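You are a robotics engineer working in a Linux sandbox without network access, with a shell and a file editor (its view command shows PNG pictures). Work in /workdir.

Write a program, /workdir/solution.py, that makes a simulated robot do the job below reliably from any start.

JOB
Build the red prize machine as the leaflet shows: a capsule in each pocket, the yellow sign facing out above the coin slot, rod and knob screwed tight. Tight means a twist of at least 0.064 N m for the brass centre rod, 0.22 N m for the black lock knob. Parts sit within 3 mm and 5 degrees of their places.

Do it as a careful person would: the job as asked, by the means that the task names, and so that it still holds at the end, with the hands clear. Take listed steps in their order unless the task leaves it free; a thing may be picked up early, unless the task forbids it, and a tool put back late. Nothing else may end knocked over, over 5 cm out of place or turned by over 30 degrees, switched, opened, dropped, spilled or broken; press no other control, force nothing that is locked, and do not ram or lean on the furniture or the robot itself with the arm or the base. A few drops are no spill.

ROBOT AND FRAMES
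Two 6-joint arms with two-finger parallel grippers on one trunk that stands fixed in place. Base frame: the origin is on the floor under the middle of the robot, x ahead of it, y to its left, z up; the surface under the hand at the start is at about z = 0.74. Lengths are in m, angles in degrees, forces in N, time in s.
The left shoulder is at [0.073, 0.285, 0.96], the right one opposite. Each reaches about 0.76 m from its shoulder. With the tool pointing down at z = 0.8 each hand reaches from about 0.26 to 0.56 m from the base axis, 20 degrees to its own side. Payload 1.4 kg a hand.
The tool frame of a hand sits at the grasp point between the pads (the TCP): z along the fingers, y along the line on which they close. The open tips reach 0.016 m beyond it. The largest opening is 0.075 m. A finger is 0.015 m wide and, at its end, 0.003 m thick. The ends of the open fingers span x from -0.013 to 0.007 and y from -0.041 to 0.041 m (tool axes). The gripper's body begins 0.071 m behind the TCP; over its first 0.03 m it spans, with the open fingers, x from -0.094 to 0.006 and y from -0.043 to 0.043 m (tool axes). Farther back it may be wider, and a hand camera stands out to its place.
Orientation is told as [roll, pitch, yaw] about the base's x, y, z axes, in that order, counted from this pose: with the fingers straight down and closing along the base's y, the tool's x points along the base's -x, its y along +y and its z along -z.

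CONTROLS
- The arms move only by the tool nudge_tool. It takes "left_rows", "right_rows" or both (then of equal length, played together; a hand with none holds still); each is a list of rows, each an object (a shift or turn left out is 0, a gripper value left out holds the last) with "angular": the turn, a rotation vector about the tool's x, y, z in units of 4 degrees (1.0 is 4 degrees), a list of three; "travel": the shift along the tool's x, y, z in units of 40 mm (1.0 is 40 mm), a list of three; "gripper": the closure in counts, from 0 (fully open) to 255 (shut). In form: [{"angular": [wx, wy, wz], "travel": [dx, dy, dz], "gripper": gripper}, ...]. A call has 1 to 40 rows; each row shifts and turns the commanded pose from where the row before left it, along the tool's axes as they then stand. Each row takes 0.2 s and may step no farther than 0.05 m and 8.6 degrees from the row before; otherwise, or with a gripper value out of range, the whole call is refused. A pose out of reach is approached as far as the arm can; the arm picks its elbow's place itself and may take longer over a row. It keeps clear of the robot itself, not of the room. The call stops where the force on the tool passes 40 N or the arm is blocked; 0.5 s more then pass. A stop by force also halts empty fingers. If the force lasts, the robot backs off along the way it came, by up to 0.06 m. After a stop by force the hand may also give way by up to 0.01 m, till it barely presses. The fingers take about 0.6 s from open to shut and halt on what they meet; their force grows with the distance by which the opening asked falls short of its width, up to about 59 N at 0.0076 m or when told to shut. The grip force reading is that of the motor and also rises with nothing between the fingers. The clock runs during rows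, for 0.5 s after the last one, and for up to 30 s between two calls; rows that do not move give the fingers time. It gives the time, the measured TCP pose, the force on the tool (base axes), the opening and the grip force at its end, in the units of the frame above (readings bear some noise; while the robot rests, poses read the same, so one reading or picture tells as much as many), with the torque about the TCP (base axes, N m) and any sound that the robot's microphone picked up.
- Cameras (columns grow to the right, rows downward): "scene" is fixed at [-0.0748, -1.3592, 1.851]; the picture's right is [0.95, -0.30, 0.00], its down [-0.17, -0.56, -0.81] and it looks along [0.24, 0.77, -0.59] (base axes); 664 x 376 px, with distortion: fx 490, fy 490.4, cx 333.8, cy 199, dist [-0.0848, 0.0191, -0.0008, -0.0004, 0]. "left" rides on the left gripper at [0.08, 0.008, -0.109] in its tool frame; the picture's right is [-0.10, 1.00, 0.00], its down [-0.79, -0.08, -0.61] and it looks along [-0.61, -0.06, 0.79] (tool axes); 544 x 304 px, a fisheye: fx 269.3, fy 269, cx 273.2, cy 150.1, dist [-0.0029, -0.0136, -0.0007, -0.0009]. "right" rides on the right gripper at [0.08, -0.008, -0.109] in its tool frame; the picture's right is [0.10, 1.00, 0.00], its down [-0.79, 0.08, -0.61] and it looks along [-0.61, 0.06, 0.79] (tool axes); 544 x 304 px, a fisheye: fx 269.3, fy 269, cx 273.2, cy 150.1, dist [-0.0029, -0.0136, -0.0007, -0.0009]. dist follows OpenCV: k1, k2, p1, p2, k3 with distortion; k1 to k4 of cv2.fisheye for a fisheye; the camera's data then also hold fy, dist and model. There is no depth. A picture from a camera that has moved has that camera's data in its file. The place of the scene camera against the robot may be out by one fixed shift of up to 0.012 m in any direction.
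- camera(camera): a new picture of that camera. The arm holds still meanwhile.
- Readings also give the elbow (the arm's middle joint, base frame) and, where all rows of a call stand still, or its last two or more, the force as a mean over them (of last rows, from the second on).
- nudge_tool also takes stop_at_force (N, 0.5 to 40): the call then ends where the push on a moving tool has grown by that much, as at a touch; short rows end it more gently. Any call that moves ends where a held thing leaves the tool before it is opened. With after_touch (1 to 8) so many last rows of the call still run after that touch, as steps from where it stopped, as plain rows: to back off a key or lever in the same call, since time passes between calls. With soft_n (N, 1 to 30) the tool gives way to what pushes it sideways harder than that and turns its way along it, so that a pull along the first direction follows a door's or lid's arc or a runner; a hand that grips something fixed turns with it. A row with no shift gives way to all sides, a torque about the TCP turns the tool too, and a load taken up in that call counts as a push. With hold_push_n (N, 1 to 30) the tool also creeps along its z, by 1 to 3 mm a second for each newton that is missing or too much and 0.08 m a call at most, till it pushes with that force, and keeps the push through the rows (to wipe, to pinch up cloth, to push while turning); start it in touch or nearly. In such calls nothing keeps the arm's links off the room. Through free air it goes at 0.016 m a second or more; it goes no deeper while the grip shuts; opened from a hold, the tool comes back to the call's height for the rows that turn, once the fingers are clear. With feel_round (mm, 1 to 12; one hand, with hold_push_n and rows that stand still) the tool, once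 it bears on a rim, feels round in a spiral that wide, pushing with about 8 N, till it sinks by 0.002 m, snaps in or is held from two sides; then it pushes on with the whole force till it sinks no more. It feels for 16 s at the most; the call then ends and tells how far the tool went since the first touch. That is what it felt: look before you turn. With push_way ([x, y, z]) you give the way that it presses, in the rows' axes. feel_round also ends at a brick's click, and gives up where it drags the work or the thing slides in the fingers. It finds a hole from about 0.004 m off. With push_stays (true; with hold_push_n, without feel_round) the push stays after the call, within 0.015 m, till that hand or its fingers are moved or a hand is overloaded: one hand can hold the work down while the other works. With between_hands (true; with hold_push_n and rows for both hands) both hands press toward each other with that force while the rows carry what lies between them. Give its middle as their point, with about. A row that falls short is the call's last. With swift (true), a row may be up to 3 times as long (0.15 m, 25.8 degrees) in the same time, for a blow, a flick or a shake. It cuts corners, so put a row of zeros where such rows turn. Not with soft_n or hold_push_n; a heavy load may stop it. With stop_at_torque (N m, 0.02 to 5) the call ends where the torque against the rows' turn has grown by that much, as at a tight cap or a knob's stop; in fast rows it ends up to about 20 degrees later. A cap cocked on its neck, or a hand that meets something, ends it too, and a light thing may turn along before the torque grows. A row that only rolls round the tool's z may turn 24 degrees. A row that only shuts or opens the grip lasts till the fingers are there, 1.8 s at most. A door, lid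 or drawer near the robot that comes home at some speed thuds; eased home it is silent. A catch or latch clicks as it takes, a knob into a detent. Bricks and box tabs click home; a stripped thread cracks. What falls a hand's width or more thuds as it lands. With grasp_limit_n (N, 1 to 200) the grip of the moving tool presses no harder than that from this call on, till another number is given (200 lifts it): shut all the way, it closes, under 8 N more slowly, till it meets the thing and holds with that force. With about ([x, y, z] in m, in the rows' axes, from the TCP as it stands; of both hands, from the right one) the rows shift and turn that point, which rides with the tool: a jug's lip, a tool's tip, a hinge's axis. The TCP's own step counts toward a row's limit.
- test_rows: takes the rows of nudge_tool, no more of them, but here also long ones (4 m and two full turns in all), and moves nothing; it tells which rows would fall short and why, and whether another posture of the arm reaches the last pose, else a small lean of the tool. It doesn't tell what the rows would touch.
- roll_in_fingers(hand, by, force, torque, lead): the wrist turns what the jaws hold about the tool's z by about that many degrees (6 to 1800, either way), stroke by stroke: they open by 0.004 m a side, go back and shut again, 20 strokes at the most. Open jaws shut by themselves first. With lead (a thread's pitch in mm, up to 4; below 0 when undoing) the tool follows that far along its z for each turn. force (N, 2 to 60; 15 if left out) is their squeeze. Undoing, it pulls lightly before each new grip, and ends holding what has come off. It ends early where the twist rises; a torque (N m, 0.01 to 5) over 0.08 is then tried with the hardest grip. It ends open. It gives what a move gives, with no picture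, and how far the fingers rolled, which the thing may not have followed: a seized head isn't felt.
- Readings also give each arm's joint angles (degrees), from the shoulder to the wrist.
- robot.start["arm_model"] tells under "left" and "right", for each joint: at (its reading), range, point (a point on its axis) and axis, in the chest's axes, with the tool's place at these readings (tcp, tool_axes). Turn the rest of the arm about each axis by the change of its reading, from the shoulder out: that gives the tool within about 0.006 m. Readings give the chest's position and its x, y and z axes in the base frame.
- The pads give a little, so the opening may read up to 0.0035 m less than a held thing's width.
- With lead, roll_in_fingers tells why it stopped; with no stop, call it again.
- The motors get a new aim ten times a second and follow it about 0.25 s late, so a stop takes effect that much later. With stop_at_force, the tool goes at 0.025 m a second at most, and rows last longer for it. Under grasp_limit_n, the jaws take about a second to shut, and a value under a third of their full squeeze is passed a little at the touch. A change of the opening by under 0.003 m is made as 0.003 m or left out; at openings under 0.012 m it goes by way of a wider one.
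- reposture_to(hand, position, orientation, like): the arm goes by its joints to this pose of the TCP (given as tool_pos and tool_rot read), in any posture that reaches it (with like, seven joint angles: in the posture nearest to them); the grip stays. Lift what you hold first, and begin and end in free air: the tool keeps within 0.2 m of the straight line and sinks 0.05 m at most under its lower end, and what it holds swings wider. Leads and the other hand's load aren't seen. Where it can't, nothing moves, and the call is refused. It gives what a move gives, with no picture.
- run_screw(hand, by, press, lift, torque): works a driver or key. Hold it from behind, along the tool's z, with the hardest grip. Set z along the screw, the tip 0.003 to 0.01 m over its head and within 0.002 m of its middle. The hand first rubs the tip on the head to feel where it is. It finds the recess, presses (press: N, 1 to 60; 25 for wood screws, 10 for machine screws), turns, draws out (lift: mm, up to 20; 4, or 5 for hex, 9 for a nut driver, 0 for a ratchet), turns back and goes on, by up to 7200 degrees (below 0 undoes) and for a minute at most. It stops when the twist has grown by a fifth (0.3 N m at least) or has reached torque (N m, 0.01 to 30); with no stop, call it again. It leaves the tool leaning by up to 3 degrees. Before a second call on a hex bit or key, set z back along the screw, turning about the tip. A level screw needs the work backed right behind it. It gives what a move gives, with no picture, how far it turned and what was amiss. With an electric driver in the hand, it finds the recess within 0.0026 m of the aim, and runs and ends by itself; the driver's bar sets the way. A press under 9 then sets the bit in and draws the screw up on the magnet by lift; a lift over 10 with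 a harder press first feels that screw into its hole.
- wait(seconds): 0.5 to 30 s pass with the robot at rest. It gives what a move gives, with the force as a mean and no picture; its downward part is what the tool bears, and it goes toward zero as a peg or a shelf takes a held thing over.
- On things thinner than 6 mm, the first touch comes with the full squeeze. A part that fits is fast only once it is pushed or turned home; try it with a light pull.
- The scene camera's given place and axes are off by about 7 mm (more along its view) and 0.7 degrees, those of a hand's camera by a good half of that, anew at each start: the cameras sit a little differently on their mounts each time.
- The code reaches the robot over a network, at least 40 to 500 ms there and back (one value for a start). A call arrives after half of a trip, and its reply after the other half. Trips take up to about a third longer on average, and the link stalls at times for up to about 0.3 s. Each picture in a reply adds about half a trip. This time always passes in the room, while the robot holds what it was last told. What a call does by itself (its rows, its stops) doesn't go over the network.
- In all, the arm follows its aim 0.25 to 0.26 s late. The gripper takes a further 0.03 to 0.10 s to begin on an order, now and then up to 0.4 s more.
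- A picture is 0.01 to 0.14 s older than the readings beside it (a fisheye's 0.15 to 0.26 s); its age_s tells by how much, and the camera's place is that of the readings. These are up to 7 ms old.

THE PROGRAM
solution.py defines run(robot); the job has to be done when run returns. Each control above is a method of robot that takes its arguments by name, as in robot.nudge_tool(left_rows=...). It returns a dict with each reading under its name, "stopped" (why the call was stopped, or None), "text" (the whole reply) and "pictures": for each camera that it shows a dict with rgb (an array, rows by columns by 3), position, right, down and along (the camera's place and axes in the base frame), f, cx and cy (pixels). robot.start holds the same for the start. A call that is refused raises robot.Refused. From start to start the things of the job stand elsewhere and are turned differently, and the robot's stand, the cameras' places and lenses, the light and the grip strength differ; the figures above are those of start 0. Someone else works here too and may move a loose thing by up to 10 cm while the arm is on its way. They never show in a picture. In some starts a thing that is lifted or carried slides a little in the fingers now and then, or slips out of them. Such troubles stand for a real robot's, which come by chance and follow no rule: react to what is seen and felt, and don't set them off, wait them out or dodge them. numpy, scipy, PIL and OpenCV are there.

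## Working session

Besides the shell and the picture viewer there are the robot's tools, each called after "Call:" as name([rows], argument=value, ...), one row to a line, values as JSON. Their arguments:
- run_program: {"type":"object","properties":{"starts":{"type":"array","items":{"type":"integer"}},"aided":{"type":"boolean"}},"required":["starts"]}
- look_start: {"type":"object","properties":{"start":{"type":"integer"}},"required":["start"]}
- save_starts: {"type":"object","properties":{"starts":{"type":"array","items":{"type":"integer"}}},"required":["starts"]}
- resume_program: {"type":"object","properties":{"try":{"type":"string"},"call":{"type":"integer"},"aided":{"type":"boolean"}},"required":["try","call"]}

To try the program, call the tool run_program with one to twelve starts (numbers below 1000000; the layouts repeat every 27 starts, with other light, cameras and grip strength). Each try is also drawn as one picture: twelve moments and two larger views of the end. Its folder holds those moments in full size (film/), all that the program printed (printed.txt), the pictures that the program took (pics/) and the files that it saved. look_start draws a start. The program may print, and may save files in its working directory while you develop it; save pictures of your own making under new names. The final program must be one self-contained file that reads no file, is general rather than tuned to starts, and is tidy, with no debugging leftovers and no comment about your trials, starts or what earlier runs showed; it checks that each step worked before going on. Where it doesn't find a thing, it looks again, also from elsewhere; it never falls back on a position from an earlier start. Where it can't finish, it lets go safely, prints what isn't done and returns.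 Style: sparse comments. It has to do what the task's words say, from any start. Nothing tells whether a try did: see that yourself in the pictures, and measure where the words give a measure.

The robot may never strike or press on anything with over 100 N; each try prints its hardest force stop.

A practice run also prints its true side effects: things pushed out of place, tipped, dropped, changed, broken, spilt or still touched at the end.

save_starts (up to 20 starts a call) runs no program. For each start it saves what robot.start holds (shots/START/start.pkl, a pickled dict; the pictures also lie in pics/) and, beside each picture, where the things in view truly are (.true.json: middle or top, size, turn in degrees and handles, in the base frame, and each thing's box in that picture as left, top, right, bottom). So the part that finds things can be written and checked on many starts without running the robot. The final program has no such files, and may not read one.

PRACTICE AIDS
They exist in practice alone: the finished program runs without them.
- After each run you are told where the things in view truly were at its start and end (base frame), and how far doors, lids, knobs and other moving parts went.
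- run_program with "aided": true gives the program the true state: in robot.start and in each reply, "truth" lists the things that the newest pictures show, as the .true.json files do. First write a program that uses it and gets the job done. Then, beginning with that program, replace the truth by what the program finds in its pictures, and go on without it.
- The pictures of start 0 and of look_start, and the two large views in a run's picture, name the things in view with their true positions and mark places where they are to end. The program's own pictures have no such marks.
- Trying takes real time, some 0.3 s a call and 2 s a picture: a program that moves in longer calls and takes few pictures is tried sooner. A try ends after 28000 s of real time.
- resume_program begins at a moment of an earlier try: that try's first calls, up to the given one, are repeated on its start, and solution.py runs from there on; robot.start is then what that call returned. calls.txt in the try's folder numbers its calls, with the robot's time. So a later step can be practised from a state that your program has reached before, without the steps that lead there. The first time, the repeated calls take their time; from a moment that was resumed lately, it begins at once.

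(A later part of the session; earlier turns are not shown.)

```bash
cd /workdir && cat src/i_move.py src/j_job.py; cat dev/devlib.py dev/y1.py dev/sumlog.py
```

```text
# ---------------------------------------------------------------- bringing things into reach

DRAG = np.array([16, 16, 0, 0, 0, 1.2])
LOW_BALLS = np.array([(84, 0, -118, 24), (-8, -28, -86, 19), (-8, 28, -86, 19), (-44, 0, -166, 48)]) / 1000


class Mover(Worker):
    """Slides the base, and if need be the pane rack, to where the arms can work on them."""

    def slideways(self, thing, step, steps, turn, turns):
        """Poses to which the thing can be slid, the cost of getting there, and a function that gives the way."""
        size = (2 * steps + 1, 2 * steps + 1, 2 * turns + 1)
        cells = np.indices(size).reshape(3, -1).T - [steps, steps, turns]
        poses = np.tile(np.eye(4), (len(cells), 1, 1))
        poses[:, :3, :3] = about(2, heading(thing.pose) + cells[:, 2] * turn)
        poses[:, :3, 3] = thing.pos + cells * [step, step, 0]
        feet = thing.shape.foot @ np.swapaxes(poses[:, :3, :3], 1, 2) + poses[:, None, :3, 3]
        others = [body for body in self.room.standing() if body is not thing and body.holder is None]
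        fixed, loose = (self.room.elbowroom([body.skin for body in others if (body.shape in PORTABLE) == portable], feet).min(1)
                        for portable in (False, True))
        start = len(cells) // 2
        toll = 1 + 4 * np.exp(-fixed / 0.01) + 2 * np.exp(-loose / 0.01) + 4 * (loose < 0.008)
        toll[fixed < min(0.008, fixed[start] - 0.001)] = np.inf
        index, links = np.arange(len(cells)).reshape(size), []
        for move in list(itertools.product((-1, 0, 1), repeat=3))[14:]:
            a, b = (index[tuple(slice(max(0, sign * d), n + min(0, sign * d)) for d, n in zip(move, size))].ravel() for sign in (-1, 1))
            cost = np.linalg.norm(np.array(move) * [step, step, 0.1 * turn]) * (toll[a] + toll[b]) / 2
            links.append(np.c_[cost, a, b][np.isfinite(cost)])
        cost, a, b = np.vstack(links).T
        graph = coo_matrix((cost, (a.astype(int), b.astype(int))), (len(cells),) * 2)
        effort, before = dijkstra(graph, directed=False, indices=start, return_predecessors=True)
        reached = np.flatnonzero(np.isfinite(effort))

        def way(i):
            chain = [reached[i]]
            while chain[-1] != start:
                chain.append(before[chain[-1]])
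            return poses[chain[::-1]]

        return poses[reached], 2 * effort[reached] + 2 * np.exp(-fixed[reached] / 0.02), way

    def strains(self, poses, heights, avoid=False):
        """For each pose of a pane and each hold, a cost that grows as the right arm nears its limits or the machine."""
        tools = poses[:, None] @ KINDS[PANE].holds
        margin = np.min([self.right.margin(self.right.solve(shift(z=z) @ tools)) for z in heights], axis=0)
        cost = 8 / np.maximum(margin, 3) + 2 * np.maximum(6 - margin, 0)
        if avoid:
            balls = carried(tools, LOW_BALLS) - np.r_[self.base.pos, 0]
            gap = np.maximum(np.hypot(balls[..., 0], balls[..., 1]) - 0.09, balls[..., 2] - 0.195) - balls[..., 3]
            cost += 250 * np.maximum(0.015 - gap.min(-1), 0)
        return cost

    def rack_way(self, sign_only, front=None):
        """A way for the pane rack that brings its panes into reach, if possible without taking it far from home."""
        rack, kind = self.every(PANE_RACK)[0], KINDS[PANE]
        poses, cost, way = self.slideways(rack, 0.01, 17 if sign_only else 12, 5 * DEG, 15 if sign_only else 10)
        astray = self.astray(poses)
        if sign_only and not astray.all():
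            cost[astray] = np.inf
        cost += 2.5 * (np.abs(poses - rack.pose).max((1, 2)) > 1e-6)
        some = np.flatnonzero(np.isfinite(cost))
        panes = sorted(self.riders(rack), key=lambda pane: pane.seat[1, 3])
        if not sign_only:
            cost[some] += (kind.costs + self.strains(poses[some] @ panes[-1].seat, (0, 0.055), True)).min(1) + 8 * astray[some]
        some = np.flatnonzero(~astray)
        holding = kind.costs + (0 if front is None else self.strains(front[None], (0, kind.entry + 0.012))[0])
        cost[some] += (holding + self.strains(poses[some] @ panes[0].seat, (0, 0.055), True)).min(1)
        return way(np.argmin(cost))

    def astray(self, poses):
        """Whether the pane rack, left at these poses, would stand too far from where it was found."""
        turned = wrap(np.arctan2(poses[..., 1, 0], poses[..., 0, 0]) - heading(self.home))
        return (np.linalg.norm(poses[..., :3, 3] - self.home[:3, 3], axis=-1) > 0.0405) | (np.abs(turned) > 25.5 * DEG)

    def base_way(self):
        """A way for the base to a place where both arms work well and all four panes can go in."""
        kind, start = KINDS[PANE], self.base.pose
        poses, cost, way = self.slideways(self.base, 0.015, 18, 10 * DEG, 18)
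        left, right = (np.linalg.norm((poses[:, :3, 3] - arm.foot)[:, :2], axis=1) for arm in self.arms)
        cost += ((right - 0.4) / 0.07) ** 2 + (np.maximum(left - 0.5, 0) / 0.08) ** 2
        cost += 0.8 * (np.abs(poses - start).max((1, 2)) > 1e-6)
        best = np.argsort(cost)[:2500]
        putting = [kind.costs + self.strains(poses[best] @ wall, (0, kind.entry + 0.012)) for wall in WALLS]
        cost = cost[best] + sum(costs.min(1) for costs in putting[1:])
        self.base.pose = place = poses[best[np.argmin(cost + putting[0].min(1))]]
        stand = self.rack_way(False)[-1]
        if self.astray(stand):
            stand = self.rack_way(True)[-1]
        taking = self.strains(stand[None] @ self.every(SIGN)[0].seat, (0, 0.055), True)
        self.base.pose = start
        cost += (putting[0] + taking).min(1) + 15 * np.linalg.norm(poses[best, :3, 3] - place[:3, 3], axis=1)
        return way(best[np.argmin(cost)])

    def handhold(self, thing, handle, way, twist=0.0):
        """The arm and the hold on the handle that go farthest along the way, and how many of its poses they reach."""
        kind = KINDS[thing.shape]
        holds = np.array([nudged(hold, np.r_[0, 0, 0, 0, 0, twist]) for hold in kind.holds])
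        tools = (way @ inverse(thing.pose) @ handle.pose)[:, None] @ holds
        options = []
        for arm in self.arms:
            q, above = arm.solve(tools), arm.solve(shift(z=self.rise(handle)) @ tools)
            margin = np.minimum.accumulate(np.minimum(arm.margin(q), arm.margin(above)))
            for i in np.flatnonzero(margin[0] > 4):
                if self.room.clearance(arm, [q[0, i], above[0, i]], kind.gape, alone=True).min() > 0.001:
                    free = margin[:, i] > 4
                    free[free] = self.room.clearance(arm, q[free, i], kind.gape, [thing] + self.riders(thing), alone=True) > 0.004
                    count = int(np.cumprod(free).sum())
                    if count >= min(2, len(way)):
                        options.append((kind.costs[i] + 8 / margin[count - 1, i] - 6 * count / len(way), arm, holds[i], count))
        return min(options, key=lambda option: option[0])[1:] if options else None

    def tug(self, arm, goal):
        """Aims at goal, and beyond it by as much as the drag now holds the arm back."""
        load = arm.exerted(arm.tool()[:3, 3]).clip(-DRAG, DRAG)
        q = arm.solve(goal)
        return self.follow(arm, [arm.aim, q + arm.lag + arm.strain(q, goal[:3, 3], load[:3], load[3:])], 0.008, 0)

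    def drag(self, thing, handle, way):
        """Grips the handle and slides the thing along the way, as far as one grip goes."""
        gape = KINDS[thing.shape].gape
        turning = math.copysign(DEG, wrap(heading(way[-1]) - heading(way[0])))
        found = self.handhold(thing, handle, way)
        for twist in (10, 20, -10, -20) if thing is not handle else ():
            found = found or self.handhold(thing, handle, way[:1], twist * turning)
        if not found:
            raise Trouble(f"no hold by which to slide the {thing.name}")
        arm, hold, count = found
        self.note('drag %s %s tilt %.0f: %d of %d' % (thing.name, arm.name, lean(hold @ DOWN) / DEG, count, len(way)))
        self.locate(arm, handle)
        self.grip(arm, handle, hold, gape)
        grasp = inverse(thing.pose) @ handle.pose @ hold
        steps = np.array([twist_between(way[0], pose) for pose in way[:count]])
        steps[:, 5] = np.unwrap(steps[:, 5])
        steps = np.repeat(np.vstack([steps[:1], steps, steps[-1:]]), 2, axis=0)
        for step in (sum(steps[i:len(steps) - 3 + i] for i in range(4)) / 4)[1:] if count > 1 else ():
            goal = nudged(way[0], step) @ grasp
            for _ in range(4):
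                self.tug(arm, goal)
                miss = np.linalg.norm(twist_between(arm.tool(), goal) * [1, 1, 0, 0, 0, 0.1])
                self.note('tug %s' % arm.exerted(goal[:3, 3]), None, None, twist_between(arm.tool(), goal))
                if miss < 0.009:
                    break
            if miss > 0.014 or arm.opening < KINDS[thing.shape].width - 0.005:
                break
        if count > 1:
            reached = arm.tool() @ inverse(grasp)
            thing.pose = yawed(heading(reached), (*reached[:2, 3], TABLE))
        self.withdraw(arm, handle, gape)

    def set_aside(self, part, outlines):
        """Puts a part down on a free spot, clear of these outlines."""
        spots = table_grid(0.02).reshape(-1, 3)
        outlines = outlines + [body.skin for body in self.room.standing() if body is not part]
        room = self.room.elbowroom(outlines, spots) - np.linalg.norm(part.shape.foot, axis=1).max()
        cost = np.linalg.norm(spots - part.pos, axis=1) + 2 * np.maximum(spots[:, 0] - 0.5, 0) - 4 * np.minimum(room, 0.05)
        spots = spots[room > 0.012][np.argsort(cost[room > 0.012])]
        for some in np.array_split(spots, 1 + len(spots) // 6)[:8]:
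            seats = [inverse(self.base.pose) @ yawed(heading(part.pose) + a, spot) for spot in some for a in (-0.7, 0, 0.7)]
            if self.choose(part, seats):
                arm, seat = self.fetch(part, seats)
                self.go(arm, self.aimed(arm, seat, 0.025))
                self.lower(arm, seat, 0.0)
                return self.release(arm, None, self.base.pose @ seat)
        raise Trouble(f"no room to put the {part.name} aside")

    def haul(self, thing, handle, plan):
        """Slides a thing till plan finds nothing more to gain. True if it was moved."""
        moved = False
        for _ in range(10):
            way = plan()
            if len(way) == 1:
                return moved
            swept = [apply(pose, thing.shape.skin) for pose in way]
            blocking = [body for body in self.every(*PORTABLE) if body.holder is None and self.room.elbowroom(
                swept, apply(body.pose, body.shape.foot), False).min() < 0.008]
            try:
                if blocking:
                    self.set_aside(blocking[0], swept)
                else:
                    moved = True
                    self.drag(thing, handle, way)
                    self.follow_base() if thing is self.base else self.locate(self.right, handle)
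            except Trouble as trouble:
                self.note('trouble %s' % trouble)
                self.let_go()
        raise Trouble(f"the {thing.name} cannot be brought into reach")

    def let_go(self):
        """Puts what the hands hold back where it came from."""
        for arm in self.arms:
            if arm.held:
                holder, seat = arm.source
                place = inverse(self.base.pose) @ (holder.pose @ seat if holder else seat)
                self.go(arm, self.aimed(arm, place, KINDS[arm.held.shape].draw))
                self.settle(arm, self.aimed(arm, place, KINDS[arm.held.shape].draw))
                self.lower(arm, place, 0.0)
                self.release(arm, holder, seat)


# ---------------------------------------------------------------- the job

ANY_WAY = np.arange(12) * math.pi / 6


class Builder(Mover):
    """Follows the leaflet."""

    def mounted(self, *shapes):
        return [body for body in self.every(*shapes) if body.holder is self.base]

    def waiting(self, *shapes):
        return [body for body in self.every(*shapes) if body.holder is not self.base]

    def anchors(self, part, seat):
        """The mounted parts that form this seat."""
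        if part.shape in (PANE, SIGN):
            return [post for post in self.mounted(POST) if np.linalg.norm((post.seat - seat)[:2, 3]) < 0.07]
        return self.mounted({CAPSULE: WHEEL, LID: ROD, KNOB: ROD}.get(part.shape))

    def mount(self, part, seats, torque=None):
        """Puts the part in one of the seats, screws it tight if a torque is given, and checks it."""
        for attempt in itertools.count():
            try:
                arm, seat = self.fetch(part, seats, 1.8 if torque else 0.0)
                seat = self.insert(arm, seat, self.anchors(part, seat))
                if torque:
                    self.park(self.room.other(arm))
                    self.screw(arm, torque)
                    seat = shift(z=-THREAD[part.shape]) @ seat
                self.release(arm, self.base, seat)
                return self.inspect(arm, part)
            except Trouble as trouble:
                self.note('trouble %s' % trouble)
                self.let_go()
                if attempt == 2:
                    raise

    def inspect(self, arm, part):
        views = [self.view(arm), self.view(self.room.other(arm))]
        self.track(views)
        seat = part.seat
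        fit = self.refine(views, {part: own_axes(part, spread(1, 1, 1.5, 0.5, 0.5, 1))}, [self.base])
        self.note('inspect', fit, part, self.offset(part, seat))
        part.seat = seat

    def vacant(self, seats, *shapes):
        taken = [body.seat[:2, 3] for body in self.mounted(*shapes)]
        return [seat for seat in seats if all(np.linalg.norm(seat[:2, 3] - place) > 0.015 for place in taken)]

    def farthest(self, seats):
        """Those of the seats that lie farthest from the robot."""
        away = [np.linalg.norm((self.base.pose @ seat)[:2, 3] - self.right.foot[:2]) for seat in seats]
        return [seat for seat, distance in zip(seats, away) if distance > max(away) - 0.001]

    def prepare(self):
        self.survey()
        self.home = self.every(PANE_RACK)[0].pose
        start = self.base.pos
        if self.haul(self.base, self.base, self.base_way):
            self.calibrate(5 if np.linalg.norm(self.base.pos - start) > 0.06 else 3)

    def wheel(self):
        self.mount(self.every(WHEEL)[0], [yawed(a, UP * DECK) for a in QUARTERS])

    def capsules(self):
        seats = [yawed(a) @ yawed(b, (POCKET, 0, DECK)) for a in QUARTERS for b in ANY_WAY]
        for capsule in self.waiting(CAPSULE):
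            self.mount(capsule, self.vacant(seats, CAPSULE))

    def rod(self):
        self.mount(self.every(ROD)[0], [yawed(a, UP * (DECK + 0.0095)) for a in ANY_WAY], 0.1)

    def posts(self):
        seats = [yawed(a, (x, y, DECK - 0.024)) for x, y in CORNERS for a in QUARTERS]
        for post in self.waiting(POST)[::-1]:
            self.mount(post, self.farthest(self.vacant(seats, POST)))

    def panes(self):
        rack, sign, front = self.every(PANE_RACK)[0], self.every(SIGN)[0], self.base.pose @ WALLS[0]
        seats = [wall @ yawed(a) for wall in WALLS[1:] for a in (0, math.pi)]
        self.haul(rack, sign, lambda: self.rack_way(False, front))
        for pane in self.waiting(PANE)[::-1]:
            self.mount(pane, self.vacant(seats, PANE))
        self.haul(rack, sign, lambda: self.rack_way(True, front))
        self.mount(sign, WALLS[:1])

    def lid(self):
        self.mount(self.every(LID)[0], [yawed(a, UP * (DECK + 0.094)) for a in QUARTERS])

    def knob(self):
        self.mount(self.every(KNOB)[0], [yawed(a, UP * (DECK + 0.13)) for a in ANY_WAY], 0.3)
# ---- dev only
import pickle, time, sys, traceback, copyreg, io
np.set_printoptions(suppress=True, linewidth=200, precision=2)
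MMDEG = np.repeat([1e3, 1 / DEG], 3)
class Spy:
    def __init__(s, robot, n=0):
        s.r = robot; s.start = robot.start; s.Refused = robot.Refused; s.n = n; s.truth = {}; s.last = robot.start; s.note(robot.start)
    def note(s, rep):
        t = rep.get('truth')
        if t: s.truth = t['things'] if isinstance(t, dict) else t
    def __getattr__(s, k):
        f = getattr(s.r, k)
        def g(**kw):
            s.n += 1
            rep = f(**kw); s.note(rep)
            if k != 'camera':
                s.last = rep
                ex = [l for l in rep['text'].split('\n') if l and not l.startswith(('left_', 'right_', 'chest', 'time', 'truth', 'left joints', 'right joints'))]
                if ex or rep['stopped']: print(f'  #{s.n}', k, (' | '.join(ex)).replace('; the commanded pose is now the measured one', '')[:200])
            return rep
        return g
SHAPES = {k: v for k, v in globals().items() if isinstance(v, Shape)}
class P_(pickle.Pickler):
    def persistent_id(s, o):
        if isinstance(o, Spy): return ('spy', 0)
        if isinstance(o, Shape):
            for k, v in SHAPES.items():
                if v is o: return ('shape', k)
        if isinstance(o, type) and globals().get(o.__name__) is o: return ('cls', o.__name__)
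    def reducer_override(s, o):
        if globals().get(type(o).__name__) is type(o) and not isinstance(o, (Spy, BaseException)) and hasattr(o, '__dict__'): return copyreg._reconstructor, (type(o), object, None), o.__dict__
        return NotImplemented
class U_(pickle.Unpickler):
    spy = None
    def persistent_load(s, p): return s.spy if p[0] == 'spy' else globals()[p[1]]
def dump(o, name):
    with open(name, 'wb') as f: P_(f).dump(o)
def undump(name, spy=None):
    u = U_(open(name, 'rb')); u.spy = spy
    return u.load()
def checkpoint(o, spy, tag):
    dump((spy.n, o), f'ck_{tag}.pkl'); print(f'[ck {tag} call {spy.n} t={spy.last["time_s"]:.0f} cpu={time.process_time():.0f}]')
def restore(robot, path):
    spy = Spy(robot); spy.n, o = undump(path, spy)
    return spy, o
def things(spy, name): return [t for t in spy.truth if name in t['name']]
def tpose(t): 
    T = yawed(t['yaw'] * DEG, (*t['centre'][:2], t['foot_top_z'][0]))
    return T @ shift(y=0.011) if 'base' in t['name'] else T
def paint(fit, name, sc=2):
    ims = []
    for v in fit.views:
        im = cv2.resize(v.rgb[:, :, ::-1], None, fx=sc, fy=sc, interpolation=cv2.INTER_CUBIC)
        for t in fit.traces:
            if t.view is v:
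                for u, s in zip(v.project(apply(t.body.pose, t.local)), t.sure): cv2.circle(im, tuple(int(round(a)) for a in (u + .5) * sc - .5), 1, (0, 255, 0) if s > .4 else (255, 0, 255), -1)
        ims.append(im)
    cv2.imwrite(name, np.hstack(ims))
def populate(rig, spy, truth):
    G = rig.base.pose @ inverse(tpose([t for t in truth if 'base' in t['name']][0]))
    names = {'wheel': WHEEL, 'capsule': CAPSULE, 'rod': ROD, 'post': POST, 'sign': SIGN, 'plain': PANE, 'lid': LID}
    P = {k: [Body(s, G @ tpose(t)) for t in truth if k in t['name']] for k, s in names.items()}
    mid = lambda L: frame(L[0].pose[:3, :3], np.r_[np.mean([b.pos[:2] for b in L], 0), TABLE])
    P['prack'] = [Body(POST_RACK, mid(P['post'] + P['rod']))]; P['grack'] = [Body(PANE_RACK, mid(P['sign'] + P['plain']))]; P['tray'] = [Body(TRAY, mid(P['capsule']))]
    P['knob'] = [Body(KNOB, shift(.531, -.381, .74))]
    for L in P.values(): rig.room.bodies += L
    rig.P = P; rig.room.floor = TABLE
def T0truth(n):
    import json
    return json.load(open(f'/workdir/shots/{n}/pics/000_scene.true.json'))['things']

LOG = []
_play = Rig.play
def play_(self, arm, path, opening=None, **kw):
    ok = _play(self, arm, path, opening, **kw)
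    LOG.append((self.robot.n, arm.name, np.array(path[-1]), arm.lag.copy(), arm.joints.copy(), arm.force.copy(), self.robot.last[arm.name + '_moment'], arm.opening))
    return ok
Rig.play = play_
def note_(self, tag, fit=None, part=None, off=None):
    if not hasattr(self, 'robot'): return
    n = self.robot.n; out = [f'#{n}', tag]
    if fit is not None:
        paint(fit, f'f{n:04d}_{tag.split()[0]}.jpg')
        if part is not None: out += [part.name, ' '.join('%.2f/%d' % fit.support(part, v) for v in fit.views)]
    if off is not None: out.append(' '.join('%.1f' % v for v in off * MMDEG))
    if part is not None and self.robot.truth and things(self.robot, 'base'):
        B = tpose(things(self.robot, 'base')[0]); mine = apply(inverse(self.base.pose), part.middle)
        c = [(np.linalg.norm(apply(inverse(B), t['centre']) - mine), t) for t in self.robot.truth]
        d, t = min(c, key=lambda a: a[0])
        if d < 0.02: out += ['err', ' '.join('%.1f' % v for v in (apply(inverse(B), t['centre']) - mine) * 1e3), 'tilt', t['tilt']]
    print(*out)
Finder.note = note_
def guarded(f):
    def run(robot):
        out = sys.stdout; sys.stdout = open('log.txt', 'w', buffering=1)
        try: f(robot)
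        except Exception: traceback.print_exc(limit=-4, file=sys.stdout)
        finally:
            pickle.dump(LOG, open('play.pkl', 'wb')); sys.stdout.close(); sys.stdout = out
            print(*[l[:110] for l in open('log.txt').read().split('\n')[-3:]], sep='\n')
    return run

STEPS = 'prepare wheel capsules rod posts panes lid knob'.split()
def steps(rig, spy, names):
    for k in names:
        getattr(rig, k)(); checkpoint(rig, spy, k)
@guarded
def run(robot):
    spy = Spy(robot); rig = Builder(spy)
    steps(rig, spy, STEPS)
import sys,re
# one line per part: last hover errors, pecks, inspect
for f in sys.argv[1:]:
    print('==',f); cur=None; out=[]
    def flush():
        global cur
        if cur: print('%-26s hov%-2d low%-2d str%-2d first[%s] last[%s] insp[%s]'%(cur['t'],cur['h'],cur['l'],cur['s'],cur.get('f',''),cur.get('e',''),cur.get('i','')))
        cur=None
    for l in open(f):
        l=l.rstrip(); w=l.split()
        if not w: continue
        if ' fetch ' in l and l[0]=='#': flush(); cur=dict(t=l.replace(' fetch','').replace('tilt ','').replace('right','R').replace('left','L'),h=0,l=0,s=0)
        elif cur and ' hover ' in l:
            cur['h']+=1; m=re.search(r'((?:\S+/\d+ ?)+)(.*?)(err.*)?$',l)
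            cur.setdefault('f',' '.join(m.group(2).split()[:3])); cur['e']=' '.join(x.split('/')[0] for x in m.group(1).split())+' '+(m.group(3) or '').replace('tilt ','t').replace('err ','e')
        elif cur and ' low ' in l: cur['l']+=1
        elif cur and ' stroke ' in l: cur['s']+=1
        elif cur and ' inspect ' in l:
            m=re.search(r'((?:\S+/\d+ ?)+)(.*?)(err.*)?$',l); cur['i']=' '.join(x.split('/')[0] for x in m.group(1).split())+' z'+(m.group(2).split()+['']*3)[2]+' '+(m.group(3) or '').replace('tilt ','t').replace('err ','e')
        elif l.startswith('[ck') or ' confirm ' in l or ' spot ' in l or ' tug ' in l or ' front ' in l or ' base base' in l or 'torque grew' in l: pass
        else: flush(); print(l[:150])
    flush()
```

```bash
cd /workdir && ls runs | tail -8; python3 dev/sumlog.py runs/026_start0/log.txt runs/026_start5/log.txt; cat dev/g4.py dev/lay.py
```

```text
025_start38
025_start40
025_start42
025_start44
025_start49
025_start53
026_start0
026_start5
== runs/026_start0/log.txt
#52 drag base right tilt 10: 8 of 8
#80 drag base right tilt 10: 5 of 5
#123 wheel L 20            hov2  low2  str0  first[-1.8 1.4 16.9] last[0.83 0.88 e0.9 0.2 0.1 t0] insp[0.84 0.92 z-0.4 e0.5 -0.1 0.4 t0]
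#153 capsule L 10          hov2  low2  str0  first[-0.5 -0.7 26.5] last[0.63 0.46 e1.3 0.5 -0.6 t1] insp[0.86 0.88 z-0.0 e0.7 0.0 -0.5 t0]
#180 capsule L 10          hov3  low2  str0  first[1.8 3.1 26.6] last[0.61 0.75 e1.0 -0.1 0.1 t3] insp[0.50 0.59 z-0.0 e0.3 0.5 -0.5 t0]
#211 capsule L 20          hov4  low3  str0  first[0.8 2.3 25.7] last[0.53 0.57 e1.0 -0.6 -0.5 t2] insp[0.73 0.74 z-0.0 e1.3 0.2 -0.5 t0]
#253 capsule L 20          hov4  low2  str0  first[4.2 5.1 27.6] last[0.48 0.83 e1.6 0.3 -0.4 t1] insp[0.78 0.78 z-0.0 e1.3 -0.3 -0.5 t0]
#292 rod R 20              hov2  low3  str13 first[-0.5 -2.5 37.9] last[0.84 0.88 e-1.1 1.2 -0.5 t1] insp[0.77 0.83 z-1.1 e0.9 0.5 1.6 t0]
#393 post R 20             hov3  low3  str0  first[1.5 0.3 35.3] last[0.81 0.73 e-0.1 -0.5 0.0 t1] insp[0.88 0.83 z-0.1 e-0.2 -0.5 0.4 t0]
#428 post R 10             hov3  low3  str0  first[0.2 0.5 34.3] last[0.90 0.79 e0.1 -1.3 -0.0 t0] insp[0.88 0.76 z0.1 e0.3 -1.4 0.2 t0]
#460 post R 10             hov2  low3  str0  first[-0.3 2.3 35.1] last[0.86 0.62 e0.2 -0.9 -0.6 t0] insp[0.85 0.69 z0.4 e0.6 -0.3 -0.1 t0]
#488 post R 20             hov2  low3  str0  first[1.3 1.3 33.9] last[0.86 0.86 e0.4 -0.8 -0.1 t0] insp[0.92 0.68 z0.3 e0.3 -1.3 -0.0 t0]
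#517 pane R 50             hov7  low11 str0  first[4.4 2.2 105.1] last[0.77 0.58 e-2.7 -1.4 -0.1 t2] insp[0.78 0.83 z-0.1 e0.8 -2.2 0.1 t0]
#581 pane R 40             hov25 low26 str0  first[-2.5 1.3 101.8] last[0.73 0.56 e-1.2 -2.6 2.6 t1] insp[0.90 0.89 z-0.7 e1.7 -1.3 0.7 t0]
#735 pane R 20             hov3  low8  str0  first[3.2 0.5 106.3] last[0.67 0.80 e0.4 -1.1 -0.1 t1] insp[0.89 0.82 z-0.6 e0.9 -0.9 0.6 t0]
#773 sign pane R 30        hov32 low29 str0  first[10.9 -1.6 102.7] last[0.78 0.58 e-11.2 -1.6 1.9 t6] insp[]
#944 trouble the sign pane does not go in
#950 low 22.8 -1.7 2.4 28.7 0.5 0.3 0.0
#951 low 6.8 -1.9 3.5 19.5 0.8 0.6 -0.1
#979 trouble the pane rack is not to be seen
#1043 trouble the pane rack is not to be seen
Traceback (most recent call last):
  File "solution.py", line 1888, in mount
    arm, seat = self.fetch(part, seats, 1.8 if torque else 0.0)
                ~~~~~~~~~~^^^^^^^^^^^^^^^^^^^^^^^^^^^^^^^^^^^^^
  File "solution.py", line 1511, in fetch
    self.locate(choice[0], part)
    ~~~~~~~~~~~^^^^^^^^^^^^^^^^^
  File "solution.py", line 1448, in locate
    self.search([thing], [], [thing.pos[:2]] * 2)
    ~~~~~~~~~~~^^^^^^^^^^^^^^^^^^^^^^^^^^^^^^^^^^
  File "solution.py", line 1305, in search
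    raise Trouble(f"the {things[0].name} is not to be seen")
<run_path>.Trouble: the pane rack is not to be seen
== runs/026_start5/log.txt
#52 wheel R 10             hov0  low4  str0  first[] last[] insp[]
#68 drag base right tilt 30: 14 of 14
#87 drag base right tilt 20: 13 of 13
#106 drag base right tilt 30: 14 of 14
#155 drag base right tilt 10: 2 of 2
#204 wheel R 10            hov3  low2  str0  first[-6.3 1.8 16.9] last[0.81 0.88 e-0.4 -0.3 0.2 t1] insp[0.85 0.92 z-0.4 e-0.0 0.2 0.4 t0]
#234 capsule L 20          hov3  low2  str0  first[-0.6 0.7 29.3] last[0.64 0.74 e0.1 0.6 -0.2 t2] insp[0.80 0.69 z-0.0 e0.3 -0.4 -0.5 t0]
#265 capsule L 10          hov4  low2  str0  first[0.2 -4.3 30.6] last[0.78 0.60 e0.6 -0.6 0.2 t2] insp[0.91 0.73 z-0.0 e-2.4 -1.6 -0.5 t0]
#305 capsule L 20          hov2  low2  str0  first[0.4 -1.2 25.7] last[0.45 0.78 e0.0 -1.1 -2.2 t0] insp[0.77 0.81 z-0.0 e0.0 0.4 -0.5 t0]
#336 capsule L 20          hov4  low2  str0  first[-0.6 6.4 29.2] last[0.46 0.83 e0.3 0.8 -0.4 t0] insp[0.63 0.65 z-0.0 e-0.3 0.6 -0.5 t0]
#377 rod R 20              hov4  low5  str13 first[-5.5 -3.0 35.0] last[0.89 0.92 e-0.7 -0.2 -1.5 t1] insp[0.83 0.82 z-0.2 e0.6 0.2 0.7 t0]
#497 post R 20             hov32 low26 str0  first[3.7 0.6 36.3] last[0.81 0.80 e1.7 0.1 1.6 t1] insp[0.79 0.86 z0.2 e0.1 -0.1 0.1 t0]
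#691 post R 10             hov3  low4  str0  first[-1.4 -3.2 37.8] last[0.92 0.71 e-0.4 -0.1 -0.4 t1] insp[0.93 0.73 z0.4 e0.3 0.7 -0.1 t0]
#729 post R 20             hov2  low3  str0  first[3.3 -2.2 36.1] last[0.82 0.83 e-0.2 -0.6 -0.0 t0] insp[0.81 0.82 z0.3 e-0.3 -0.7 0.0 t0]
#763 post R 20             hov8  low5  str0  first[6.0 -0.4 32.5] last[0.85 0.88 e0.5 0.1 0.8 t1] insp[0.88 0.91 z0.1 e0.1 0.0 0.2 t0]
#828 drag pane rack right tilt 50: 1 of 6
Traceback (most recent call last):
  File "solution.py", line 1052, in travel
    corners = self.room.route(arm, goal)
  File "solution.py", line 930, in route
    if self.passable(arm, *ends, wanted):
       ~~~~~~~~~~~~~^^^^^^^^^^^^^^^^^^^^
  File "solution.py", line 916, in passable
    way = self.between(arm, a, b)[1:-1]
          ~~~~~~~~~~~~^^^^^^^^^^^
  File "solution.py", line 908, in between
    return np.linspace(a, b, 2 + int(self.effort(a, b) / step))
                                 ~~~^^^^^^^^^^^^^^^^^^^^^^^^^^
ValueError: cannot convert float NaN to integer
exec(open('/workdir/dev/lay.py').read().split("if __name__")[0])
ims=[]
def tl(c): return '--' if c is None else '%d'%round(lean(c[1]@DOWN)/DEG)
for n in (map(int,sys.argv[1:]) if sys.argv[1:] else range(27)):
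    r=Fake(n); P=r.P; rack=P['grack'][0]; home=rack.pose; t=time.time(); old=[Body(BASE,r.base.pose),Body(PANE_RACK,home)]
    for b in old: b.name='new'
    r.home=home; b0=r.base.pose; wb=r.base_way(); hb=r.handhold(r.base,r.base,wb); r.base.pose=wb[-1]; e=twist_between(b0,wb[-1])*MMDEG; t=time.time()-t
    block=[b.name for b in r.room.bodies if b.shape in PORTABLE and min(b.distance(apply(T,BASE.foot)+UP*.005).min() for T in wb)<.008]
    for b in P['wheel']+P['capsule']+P['rod']+P['lid']*('lid' in block)+P['knob']*('knob' in block): r.room.bodies.remove(b)
    out=[]
    for b,(x,y) in zip(P['post'],CORNERS):
        c=r.choose(b,[yawed(a,(x,y,DECK-.024)) for a in QUARTERS]); out.append(tl(c)); b.holder=r.base; b.seat=shift(x,y,DECK-.024)
    out.append('|'); free=[1,2,3]
    w=r.rack_way(False,r.base.pose@WALLS[0]); d=twist_between(home,w[-1])*MMDEG
    if len(w)>1:
        h=r.handhold(rack,P['sign'][0],w); out.append('[%s %d/%d]'%(tl(h),h[2],len(w)) if h else str([bool(r.handhold(rack,P['sign'][0],w[:1],t*DEG)) for t in (10,20,-10,-20)]))
    rack.pose=w[-1]; ims.append(draw(r,n,old))
    for b in P['plain'][::-1]:
        c=r.choose(b,[WALLS[i]@yawed(a) for i in free for a in (0,math.pi)]); out.append(tl(c))
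        if c: b.holder=r.base; b.seat=c[2]; free=[i for i in free if np.linalg.norm(WALLS[i][:3,3]-c[2][:3,3])>.01]
        else: r.room.bodies.remove(b)
    w=r.rack_way(True,r.base.pose@WALLS[0])
    if len(w)>1: h=r.handhold(rack,P['sign'][0],w); out.append('back[%s %d/%d]'%(tl(h),h[2] if h else 0,len(w))); rack.pose=w[-1]
    out.append(tl(r.choose(P['sign'][0],WALLS[:1])))
    if sys.argv[1:]:
        sg=P['sign'][0]; k=KINDS[PANE]; a=r.right; print(twist_between(home,rack.pose)*MMDEG, r.rise(sg))
        q=np.array([a.solve(shift(z=z)@sg.pose@k.holds) for z in (0,k.draw,r.rise(sg))]+[a.solve(r.base.pose@shift(z=z)@WALLS[0]@k.holds) for z in (0,.05,.112)])
        m=a.margin(q)
        for i in np.argsort(-m.min(0))[:5]: print(i,'%.0f'%(lean(k.holds[i]@DOWN)/DEG),k.holds[i][:3,3]*1e3,m[:,i].round(),(r.room.clearance(a,q[:,i],k.gape,[sg],loaded=False,alone=True)*1e3).round())
    print(n,'rack %.0fmm %.0fdeg'%(np.hypot(*d[:2]),d[5]),'base %.0fmm %.0fdeg'%(np.hypot(*e[:2]),e[5]),'r %.2f %.2f'%tuple(np.linalg.norm((r.base.pos-a.foot)[:2]) for a in r.arms),'[%s %s %d/%d]'%(hb[0].name[0],tl(hb),hb[2],len(wb)) if hb else 'NOHOLD',block,*out,'%.0fs'%t)
ims+=[np.full((250,350,3),255,np.uint8)]*(-len(ims)%5)
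cv2.imwrite('/tmp/lay.png',np.vstack([np.hstack(ims[i:i+5]) for i in range(0,len(ims),5)]))
import sys; sys.path.insert(0,'/workdir/dev')
exec(open('/workdir/dev/core.py').read()); exec(open('/workdir/dev/devlib.py').read())
KN={12:(461,-519),21:(507,-406),5:(330,-221),2:(572,-380),8:(369,8),10:(509,-159),11:(501,-372),13:(330,-273),15:(489,-282),17:(428,-230),22:(424,-480),26:(345,-236),0:(531,-381)}
class Fake(Mover):
    def __init__(s,n):
        s.left,s.right=s.arms=[Arm(k) for k in HANDS]; s.room=Room(s.arms)
        truth=T0truth(n); s.base=Body(BASE,tpose([t for t in truth if 'base' in t['name']][0]))
        populate(s,None,truth); s.room.bodies.append(s.base); P=s.P
        if n in KN: P['knob'][0].pose=shift(*np.array(KN[n])/1e3,TABLE)
        else: s.room.bodies.remove(P['knob'][0])
        for h,L in (('prack',P['post']+P['rod']),('grack',P['sign']+P['plain']),('tray',P['capsule'])):
            for b in L: T=b.pose; b.holder=P[h][0]; b.pose=T
        s.room.stake_out()
        for a in s.arms:
            a.joints=a.backward(shift(0.27, 0.45 * a.side, 1.03) @ pitched(-15 * DEG) @ DOWN); a.mount=np.eye(4)
def draw(r,n,extra=()):
    S=330; im=np.full((250,350,3),255,np.uint8)
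    px=lambda p:(int(175-p[1]*S),int(280-p[0]*S))
    for x in (0.2,0.4,0.6,0.8): cv2.line(im,px((x,1)),px((x,-1)),(225,225,225))
    for y in (-0.3,0.3): cv2.circle(im,px((0.06,y)),int(0.45*S),(200,230,200)); cv2.circle(im,px((0.06,y)),int(0.7*S),(200,200,240))
    for b in r.room.bodies+list(extra):
        col={'base':(0,0,220),'new':(0,160,0),'wheel':(120,120,120),'lid':(120,0,200),'sign pane':(0,200,255)}.get(b.name,(60,90,120))
        h=cv2.convexHull(np.array([px(p) for p in apply(b.pose,b.shape.skin)])); cv2.polylines(im,[h],True,col,1)
        if b.shape is BASE: cv2.line(im,px(b.pos),px(apply(b.pose,(0,-.09,0))),col,2)
    cv2.putText(im,str(n),(3,15),0,.5,(0,0,0),1); cv2.rectangle(im,(0,0),(349,249),(0,0,0))
    return im
if __name__=='__main__':
    ims=[draw(Fake(n),n) for n in range(27)]+[np.full((250,350,3),255,np.uint8)]*3
    cv2.imwrite('/tmp/lay.png',np.vstack([np.hstack(ims[i:i+5]) for i in range(0,30,5)]))
```

```bash
cd /workdir && grep -n "tug\|drag" runs/026_start5/log.txt | head -70 | cut -c1-140
```

```text
15:#68 drag base right tilt 30: 14 of 14
18:#79 tug [-34.3  -15.52  -5.15   1.6   -5.09   1.5 ] 7.1 8.1 1.4 1.8 -2.9 -3.1
19:#80 tug [-25.73 -16.12  -4.79   0.84  -3.3    0.98] 14.6 18.3 1.2 3.5 -4.8 -3.1
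20:#81 tug [-25.85 -16.42  -5.15   0.86  -3.43   0.98] 16.4 20.1 1.2 3.8 -5.3 -3.2
21:#82 tug [-23.19 -15.23  -4.4    0.59  -2.71   0.84] 16.6 20.1 1.6 3.8 -5.3 -3.2
23:#87 drag base right tilt 20: 13 of 13
26:#97 tug [-4.09  0.15 -0.38  0.04 -0.75 -0.09] -5.3 3.8 -0.5 -0.0 0.8 -0.0
27:#98 tug [15.65 10.99  5.76 -2.33  5.39 -0.74] -5.8 7.0 0.7 0.3 1.0 -0.0
28:#99 tug [13.29  8.    2.33  0.23  0.44 -0.  ] -26.3 -10.1 -3.8 -2.8 6.4 4.8
29:#100 tug [23.79 11.15  5.48 -1.17  3.77  0.21] -25.7 -9.4 -3.7 -2.6 6.4 3.9
30:#101 tug [31.78 16.85  7.88 -1.77  5.46 -0.22] -30.4 -14.6 -3.8 -2.9 7.6 1.3
32:#106 drag base right tilt 30: 14 of 14
35:#116 tug [-10.75  -6.38  -1.68   1.1   -2.27   1.13] -3.6 2.5 -0.3 0.2 1.0 2.2
36:#117 tug [-22.38 -10.32  -2.28   1.01  -2.98   1.21] 2.2 2.5 2.1 1.0 -1.3 -2.6
37:#118 tug [-15.64  -7.07  -0.97  -0.24  -0.25   0.5 ] 8.6 11.1 2.6 2.2 -2.8 -2.5
38:#119 tug [-17.03  -5.55  -1.43   0.05  -0.75   0.1 ] 8.8 8.5 2.3 2.0 -2.7 -2.5
39:#120 tug [-10.92  -1.96  -0.5   -0.51   0.74  -0.25] 11.1 7.9 2.3 1.6 -2.8 -1.0
40:#121 tug [-8.18  0.46 -1.17 -0.32  0.09 -0.41] 10.2 7.6 1.6 1.2 -2.7 -0.3
41:#122 tug [-14.07  -1.73  -2.21   0.59  -1.86   0.18] 2.7 6.2 0.3 0.4 -1.0 1.8
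42:#123 tug [-16.48  -1.18  -0.05   0.    -0.58   0.15] 0.7 4.9 2.3 0.4 -0.7 0.0
43:#124 tug [-11.56   2.51   1.03  -0.67   1.16  -0.18] 1.3 4.5 1.3 0.4 -0.5 -0.1
44:#125 tug [-15.35   1.97   0.22   0.21  -0.72   0.02] -4.4 3.9 0.8 0.1 0.6 1.0
45:#126 tug [-22.81  -0.77  -1.02   0.68  -1.86   0.36] -1.6 3.0 1.3 0.2 -0.2 0.5
46:#127 tug [-15.87   0.43   0.21  -0.14   0.06   0.22] 1.0 3.1 1.2 0.5 -0.5 -0.4
47:#128 tug [-23.37  -2.13  -1.23   0.66  -1.93   0.4 ] -0.3 2.3 1.2 0.3 -0.6 -0.5
48:#129 tug [-19.06  -1.75  -0.31   0.09  -0.77   0.29] 1.1 4.7 2.0 0.6 -0.9 -0.5
49:#130 tug [-20.14  -1.9   -0.74   0.23  -1.07   0.32] -0.0 5.1 1.1 0.6 -0.6 -0.1
50:#131 tug [-17.82   0.61  -0.15  -0.22  -0.36   0.13] -1.5 8.9 0.8 0.9 -0.4 0.4
51:#132 tug [-18.35   2.05  -0.37  -0.05  -0.63   0.18] 0.7 7.9 1.9 0.8 -0.8 0.6
52:#133 tug [-17.     5.35  -0.33  -0.45  -0.27  -0.02] -0.0 8.4 0.9 0.5 -0.8 0.3
53:#134 tug [-15.5    8.39  -0.91  -0.5   -0.16  -0.08] 3.2 6.6 0.7 0.1 -1.3 0.7
54:#135 tug [-17.31   8.1   -1.68   0.12  -0.93   0.18] 5.3 3.0 1.0 -0.1 -1.7 0.6
55:#136 tug [-14.57   7.5   -0.62  -0.02  -0.     0.16] 7.6 -3.8 1.3 -0.2 -1.5 -1.4
56:#137 tug [-15.33   6.56  -0.09   0.08  -0.24   0.06] 1.5 -3.8 0.2 -0.4 -0.4 -1.3
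57:#138 tug [-11.23   6.27   0.52  -0.25   0.87  -0.24] 6.4 -8.1 0.8 -0.6 -0.8 -2.1
58:#139 tug [-6.81  6.56  0.83 -0.33  1.03 -0.59] 5.5 -7.3 0.9 -0.6 -0.6 -1.8
59:#140 tug [-6.06  4.47 -0.04  0.22  0.08 -0.61] 2.9 -7.6 -0.2 -0.7 -0.2 -1.4
60:#141 tug [-9.8   1.07  0.53  0.58 -0.67 -0.55] -4.4 -6.8 -0.8 -0.8 0.9 -1.2
61:#142 tug [-16.73  -3.78   1.23   0.96  -1.25  -0.28] -7.9 -4.5 0.5 -0.6 1.3 -0.2
62:#143 tug [-14.93  -4.3    0.89   0.03   0.3   -0.25] 1.8 -1.1 1.9 0.0 -0.2 0.1
63:#144 tug [-16.18  -5.04   0.27   0.21  -0.26  -0.12] -0.5 1.7 1.1 0.3 0.0 0.7
64:#145 tug [-16.78  -4.47  -0.55  -0.    -0.38   0.01] 2.6 4.7 1.6 0.5 -0.9 0.9
65:#146 tug [-19.05  -4.54  -0.68   0.22  -0.86   0.23] 0.5 5.7 1.4 0.6 -0.7 1.0
66:#147 tug [-19.99  -4.46  -0.99   0.26  -1.01   0.3 ] -1.3 5.4 0.2 0.8 -0.4 0.1
67:#148 tug [-18.73  -3.68  -1.09   0.13  -0.71   0.34] -0.8 6.0 -0.2 1.0 -0.3 0.2
68:#149 tug [-18.54  -2.05  -1.33  -0.06  -0.63   0.22] -1.7 5.0 -1.3 0.7 -0.2 -0.3
69:#150 tug [-15.76   1.43  -1.33  -0.5    0.09  -0.1 ] -1.9 4.4 -2.7 0.6 0.2 -0.4
71:#155 drag base right tilt 10: 2 of 2
74:#165 tug [-5.56 -0.41 -0.69  0.02 -0.76 -0.12] -2.9 4.2 -0.5 0.2 0.0 -0.0
75:#166 tug [-13.9   -0.1   -1.49   0.29  -1.92  -0.35] -5.5 7.0 -0.5 0.2 -0.1 -0.0
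76:#167 tug [-18.4    2.74  -1.79  -0.09  -1.18  -0.07] -1.4 12.2 -1.0 1.0 -0.9 3.3
77:#168 tug [-13.02   5.88  -0.73  -0.54   0.36   0.27] 9.2 6.2 -0.6 0.7 -2.3 1.4
78:#169 tug [-13.9    6.46  -1.6    0.05  -0.62   0.44] 8.6 4.6 -0.9 0.5 -2.4 0.9
79:#170 tug [-12.83   7.45  -1.01  -0.24  -0.19   0.3 ] 11.8 1.2 -0.7 -0.1 -2.8 -1.4
80:#171 tug [-16.82   7.88  -1.88   0.07  -1.35   0.04] 7.8 4.1 -1.0 -0.1 -2.6 -1.3
81:#172 tug [-16.54   7.23  -2.08   0.19  -0.81   0.09] 15.3 2.1 -1.3 0.2 -3.7 -0.0
82:#173 tug [-15.92   7.34  -1.61   0.01  -0.64   0.13] 15.9 2.5 -0.6 0.1 -3.9 -0.1
83:#174 tug [-15.05   7.96  -1.46  -0.13  -0.44   0.18] 16.0 2.3 -0.7 0.0 -3.9 -0.1
263:#828 drag pane rack right tilt 50: 1 of 6
```

View /workdir/start0/pics/000_scene.png

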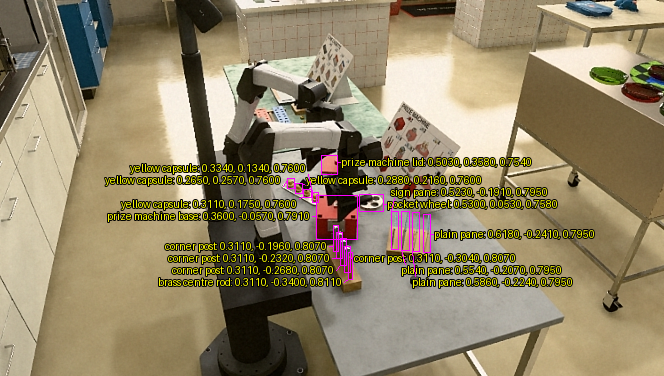

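```bash
cd /workdir && awk '/#497 fetch/,/#691 fetch/' runs/026_start5/log.txt | cut -c1-130 | head -64; cat dev/mont.py
```

```text
#497 fetch post right tilt 20
#501 confirm post 0.80/89 err 1.3 1.8 0.3 tilt 0
#510 hover post 0.79/36 0.84/50 3.7 0.6 36.3 0.3 0.9 0.9 err 0.6 0.0 0.0 tilt 0
#516 hover post 0.76/36 0.84/50 -1.0 -1.4 28.8 -0.2 0.8 0.2 err 1.5 0.4 -0.5 tilt 1
#520 hover post 0.86/42 0.83/49 0.5 -0.2 28.0 -0.3 -0.2 0.1 err 1.2 -0.4 -0.7 tilt 2
#521 low 19.0 0.6 0.3 20.2 -0.1 0.1 -0.2
#522 low 10.0 -0.2 -0.2 12.8 0.0 0.2 0.1
#523 low -3.0 -0.2 -0.2 7.3 0.3 0.4 0.3
#527 hover post 0.81/39 0.81/47 -0.4 -0.3 30.0 -0.4 0.6 0.1 err 2.2 -0.2 -0.7 tilt 1
#530 hover post 0.82/41 0.78/45 0.8 0.6 29.1 0.2 -0.4 0.0 err 1.4 -0.1 -0.8 tilt 2
#534 hover post 0.83/40 0.85/50 -0.3 -1.2 28.2 -0.4 0.3 -0.2 err 1.9 -0.2 -0.9 tilt 2
#540 hover post 0.81/29 0.90/41 0.6 -1.7 24.4 -0.3 -0.3 0.1 err 1.0 0.2 -1.1 tilt 2
#541 low 15.4 -0.0 -0.3 15.7 0.1 0.1 0.3
#542 low -0.6 -0.5 -0.1 10.5 0.4 0.4 0.3
#546 hover post 0.86/41 0.85/50 -1.9 0.4 31.6 0.4 0.5 0.4 err 1.6 -0.4 -0.3 tilt 2
#552 hover post 0.92/48 0.85/50 2.0 0.6 28.0 0.2 -0.6 0.1 err 2.1 0.7 0.3 tilt 2
#558 hover post 0.84/41 0.78/47 -2.5 1.0 29.4 -0.0 0.7 0.1 err 2.4 -0.2 -0.1 tilt 1
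#562 hover post 0.82/41 0.78/46 0.4 1.3 27.9 0.3 -0.4 0.1 err 1.1 -0.7 -0.6 tilt 2
#563 low 18.9 0.6 1.6 24.1 0.3 0.2 -0.2
#564 low 9.9 -0.5 0.4 13.0 0.2 0.3 0.2
#565 low -3.0 -0.4 0.7 8.9 0.4 0.4 0.3
#569 hover post 0.88/43 0.80/47 0.4 0.2 28.4 0.1 0.5 0.1 err 1.9 -0.2 -0.1 tilt 1
#575 hover post 0.81/39 0.76/44 0.4 -1.2 27.1 -0.5 0.1 -0.4 err 2.3 0.2 -0.8 tilt 2
#581 hover post 0.78/38 0.83/49 -0.4 0.9 29.2 0.2 0.0 0.1 err 1.8 -0.5 -0.9 tilt 2
#584 hover post 0.85/41 0.83/48 0.3 0.6 28.5 0.3 -0.4 0.2 err 0.9 -0.1 -0.2 tilt 2
#585 low 19.5 0.4 -0.2 22.3 0.1 -0.3 -0.2
#586 low 10.5 1.4 0.6 15.3 0.1 -0.3 0.1
#587 low -3.0 1.1 0.5 10.8 0.4 0.0 0.3
#591 hover post 0.84/41 0.81/47 -0.4 -1.6 27.9 -0.1 0.5 0.4 err 2.0 0.2 -0.6 tilt 2
#597 hover post 0.92/47 0.75/43 0.8 -0.5 26.2 -0.1 -0.3 -0.0 err 1.5 0.1 -0.9 tilt 2
#603 hover post 0.79/38 0.77/45 -0.4 0.1 29.9 0.2 0.4 0.0 err 2.0 0.5 -0.6 tilt 2
#604 low 20.9 0.0 -1.0 20.0 -0.3 0.1 -0.0
#605 low 11.0 -0.0 -0.7 15.2 -0.1 0.2 0.1
#606 low -3.0 0.1 -0.7 9.6 0.2 0.5 0.4
#610 hover post 0.89/43 0.85/49 -0.2 0.9 28.9 -0.1 0.2 0.2 err 1.8 0.6 -0.6 tilt 2
#616 hover post 0.88/43 0.84/49 -0.2 0.8 28.4 0.1 -0.1 0.1 err 1.6 0.4 -1.1 tilt 2
#620 hover post 0.83/40 0.80/47 -0.3 -0.5 27.9 -0.1 0.0 0.1 err 1.4 0.2 -0.6 tilt 2
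#621 low 18.9 -1.2 -0.1 23.0 0.1 0.0 0.2
#622 low 9.9 -0.9 0.5 13.3 0.3 0.0 0.2
#623 low -3.0 -0.2 1.0 10.3 0.5 0.2 0.3
#627 hover post 0.81/39 0.86/50 -0.4 -1.9 29.4 0.3 0.0 0.2 err 1.3 0.3 -0.1 tilt 2
#633 hover post 0.85/44 0.83/48 0.8 -0.1 25.6 -0.1 -0.8 0.1 err 1.0 0.3 -0.3 tilt 2
#638 hover post 0.81/39 0.79/46 -0.8 0.4 28.1 0.1 0.5 0.0 err 1.8 -0.1 -0.8 tilt 1
#641 hover post 0.82/40 0.76/44 -0.3 0.7 29.0 0.4 -0.0 0.1 err 0.8 -0.4 -0.7 tilt 1
#642 low 20.0 -0.6 -0.2 22.6 0.0 0.1 0.1
#643 low 11.0 -0.6 -0.5 13.6 0.0 0.2 0.1
#644 low -3.0 -0.6 -0.5 6.9 0.3 0.4 0.3
#648 hover post 0.82/37 0.88/52 0.1 1.6 32.3 0.2 0.1 0.0 err 1.2 0.0 -0.0 tilt 1
#652 hover post 0.79/37 0.77/44 -1.4 -2.0 28.6 -0.6 1.0 0.1 err 2.2 0.6 -0.3 tilt 1
#655 hover post 0.89/43 0.83/48 -0.1 0.5 28.5 0.3 0.2 0.0 err 1.9 -0.0 -0.2 tilt 2
#656 low 19.5 -0.2 0.1 22.7 0.1 -0.0 0.1
#657 low 10.5 0.3 0.3 15.4 0.3 0.1 0.0
#658 low -3.0 0.7 1.4 10.8 0.7 0.6 0.2
#662 hover post 0.80/37 0.80/47 -2.7 2.4 32.2 0.9 0.0 0.3 err 1.3 0.3 -0.9 tilt 2
#668 hover post 0.84/41 0.88/52 1.6 -1.6 27.1 -0.1 -0.4 0.1 err 1.8 -0.2 0.2 tilt 2
#674 hover post 0.78/40 0.81/49 1.7 0.5 28.0 0.2 -0.4 -0.2 err 2.9 0.8 2.3 tilt 1
#680 hover post 0.81/40 0.80/48 1.2 0.8 26.7 0.0 -0.4 -0.2 err 1.7 0.1 1.6 tilt 1
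#681 low 17.7 -0.3 -1.5 22.9 -0.1 0.0 -0.0
#682 low 8.7 -0.0 0.5 10.7 0.3 -0.1 0.3
#683 low -3.0 -0.1 0.7 0.5 0.3 -0.1 0.1
#688 inspect post 0.79/39 0.86/90 0.0 -0.1 0.2 0.3 0.2 0.2 err 0.1 -0.1 0.1 tilt 0
#691 confirm post 0.98/44 err 1.7 2.0 0.3 tilt 0
#691 fetch post right tilt 10
import sys,cv2,numpy as np
def mont(files,out,cols=2,scale=1.8,crop=None):
    ims=[]
    for f in files:
        im=cv2.imread(f) if isinstance(f,str) else f
        if crop: im=im[crop[1]:crop[3],crop[0]:crop[2]]
        im=cv2.resize(im,None,fx=scale,fy=scale,interpolation=cv2.INTER_CUBIC)
        if isinstance(f,str): cv2.putText(im,f.split('/')[-1][:-4],(3,14),0,.5,(0,255,255),1)
        ims.append(im)
    H=max(i.shape[0] for i in ims);W=max(i.shape[1] for i in ims)
    ims=[cv2.copyMakeBorder(i,0,H-i.shape[0],0,W-i.shape[1],0) for i in ims]
    while len(ims)%cols: ims.append(np.zeros_like(ims[0]))
    cv2.imwrite(out,np.vstack([np.hstack(ims[i:i+cols]) for i in range(0,len(ims),cols)]))
if __name__=='__main__':
    mont(sys.argv[4:],sys.argv[1],int(sys.argv[2]),float(sys.argv[3]))
```

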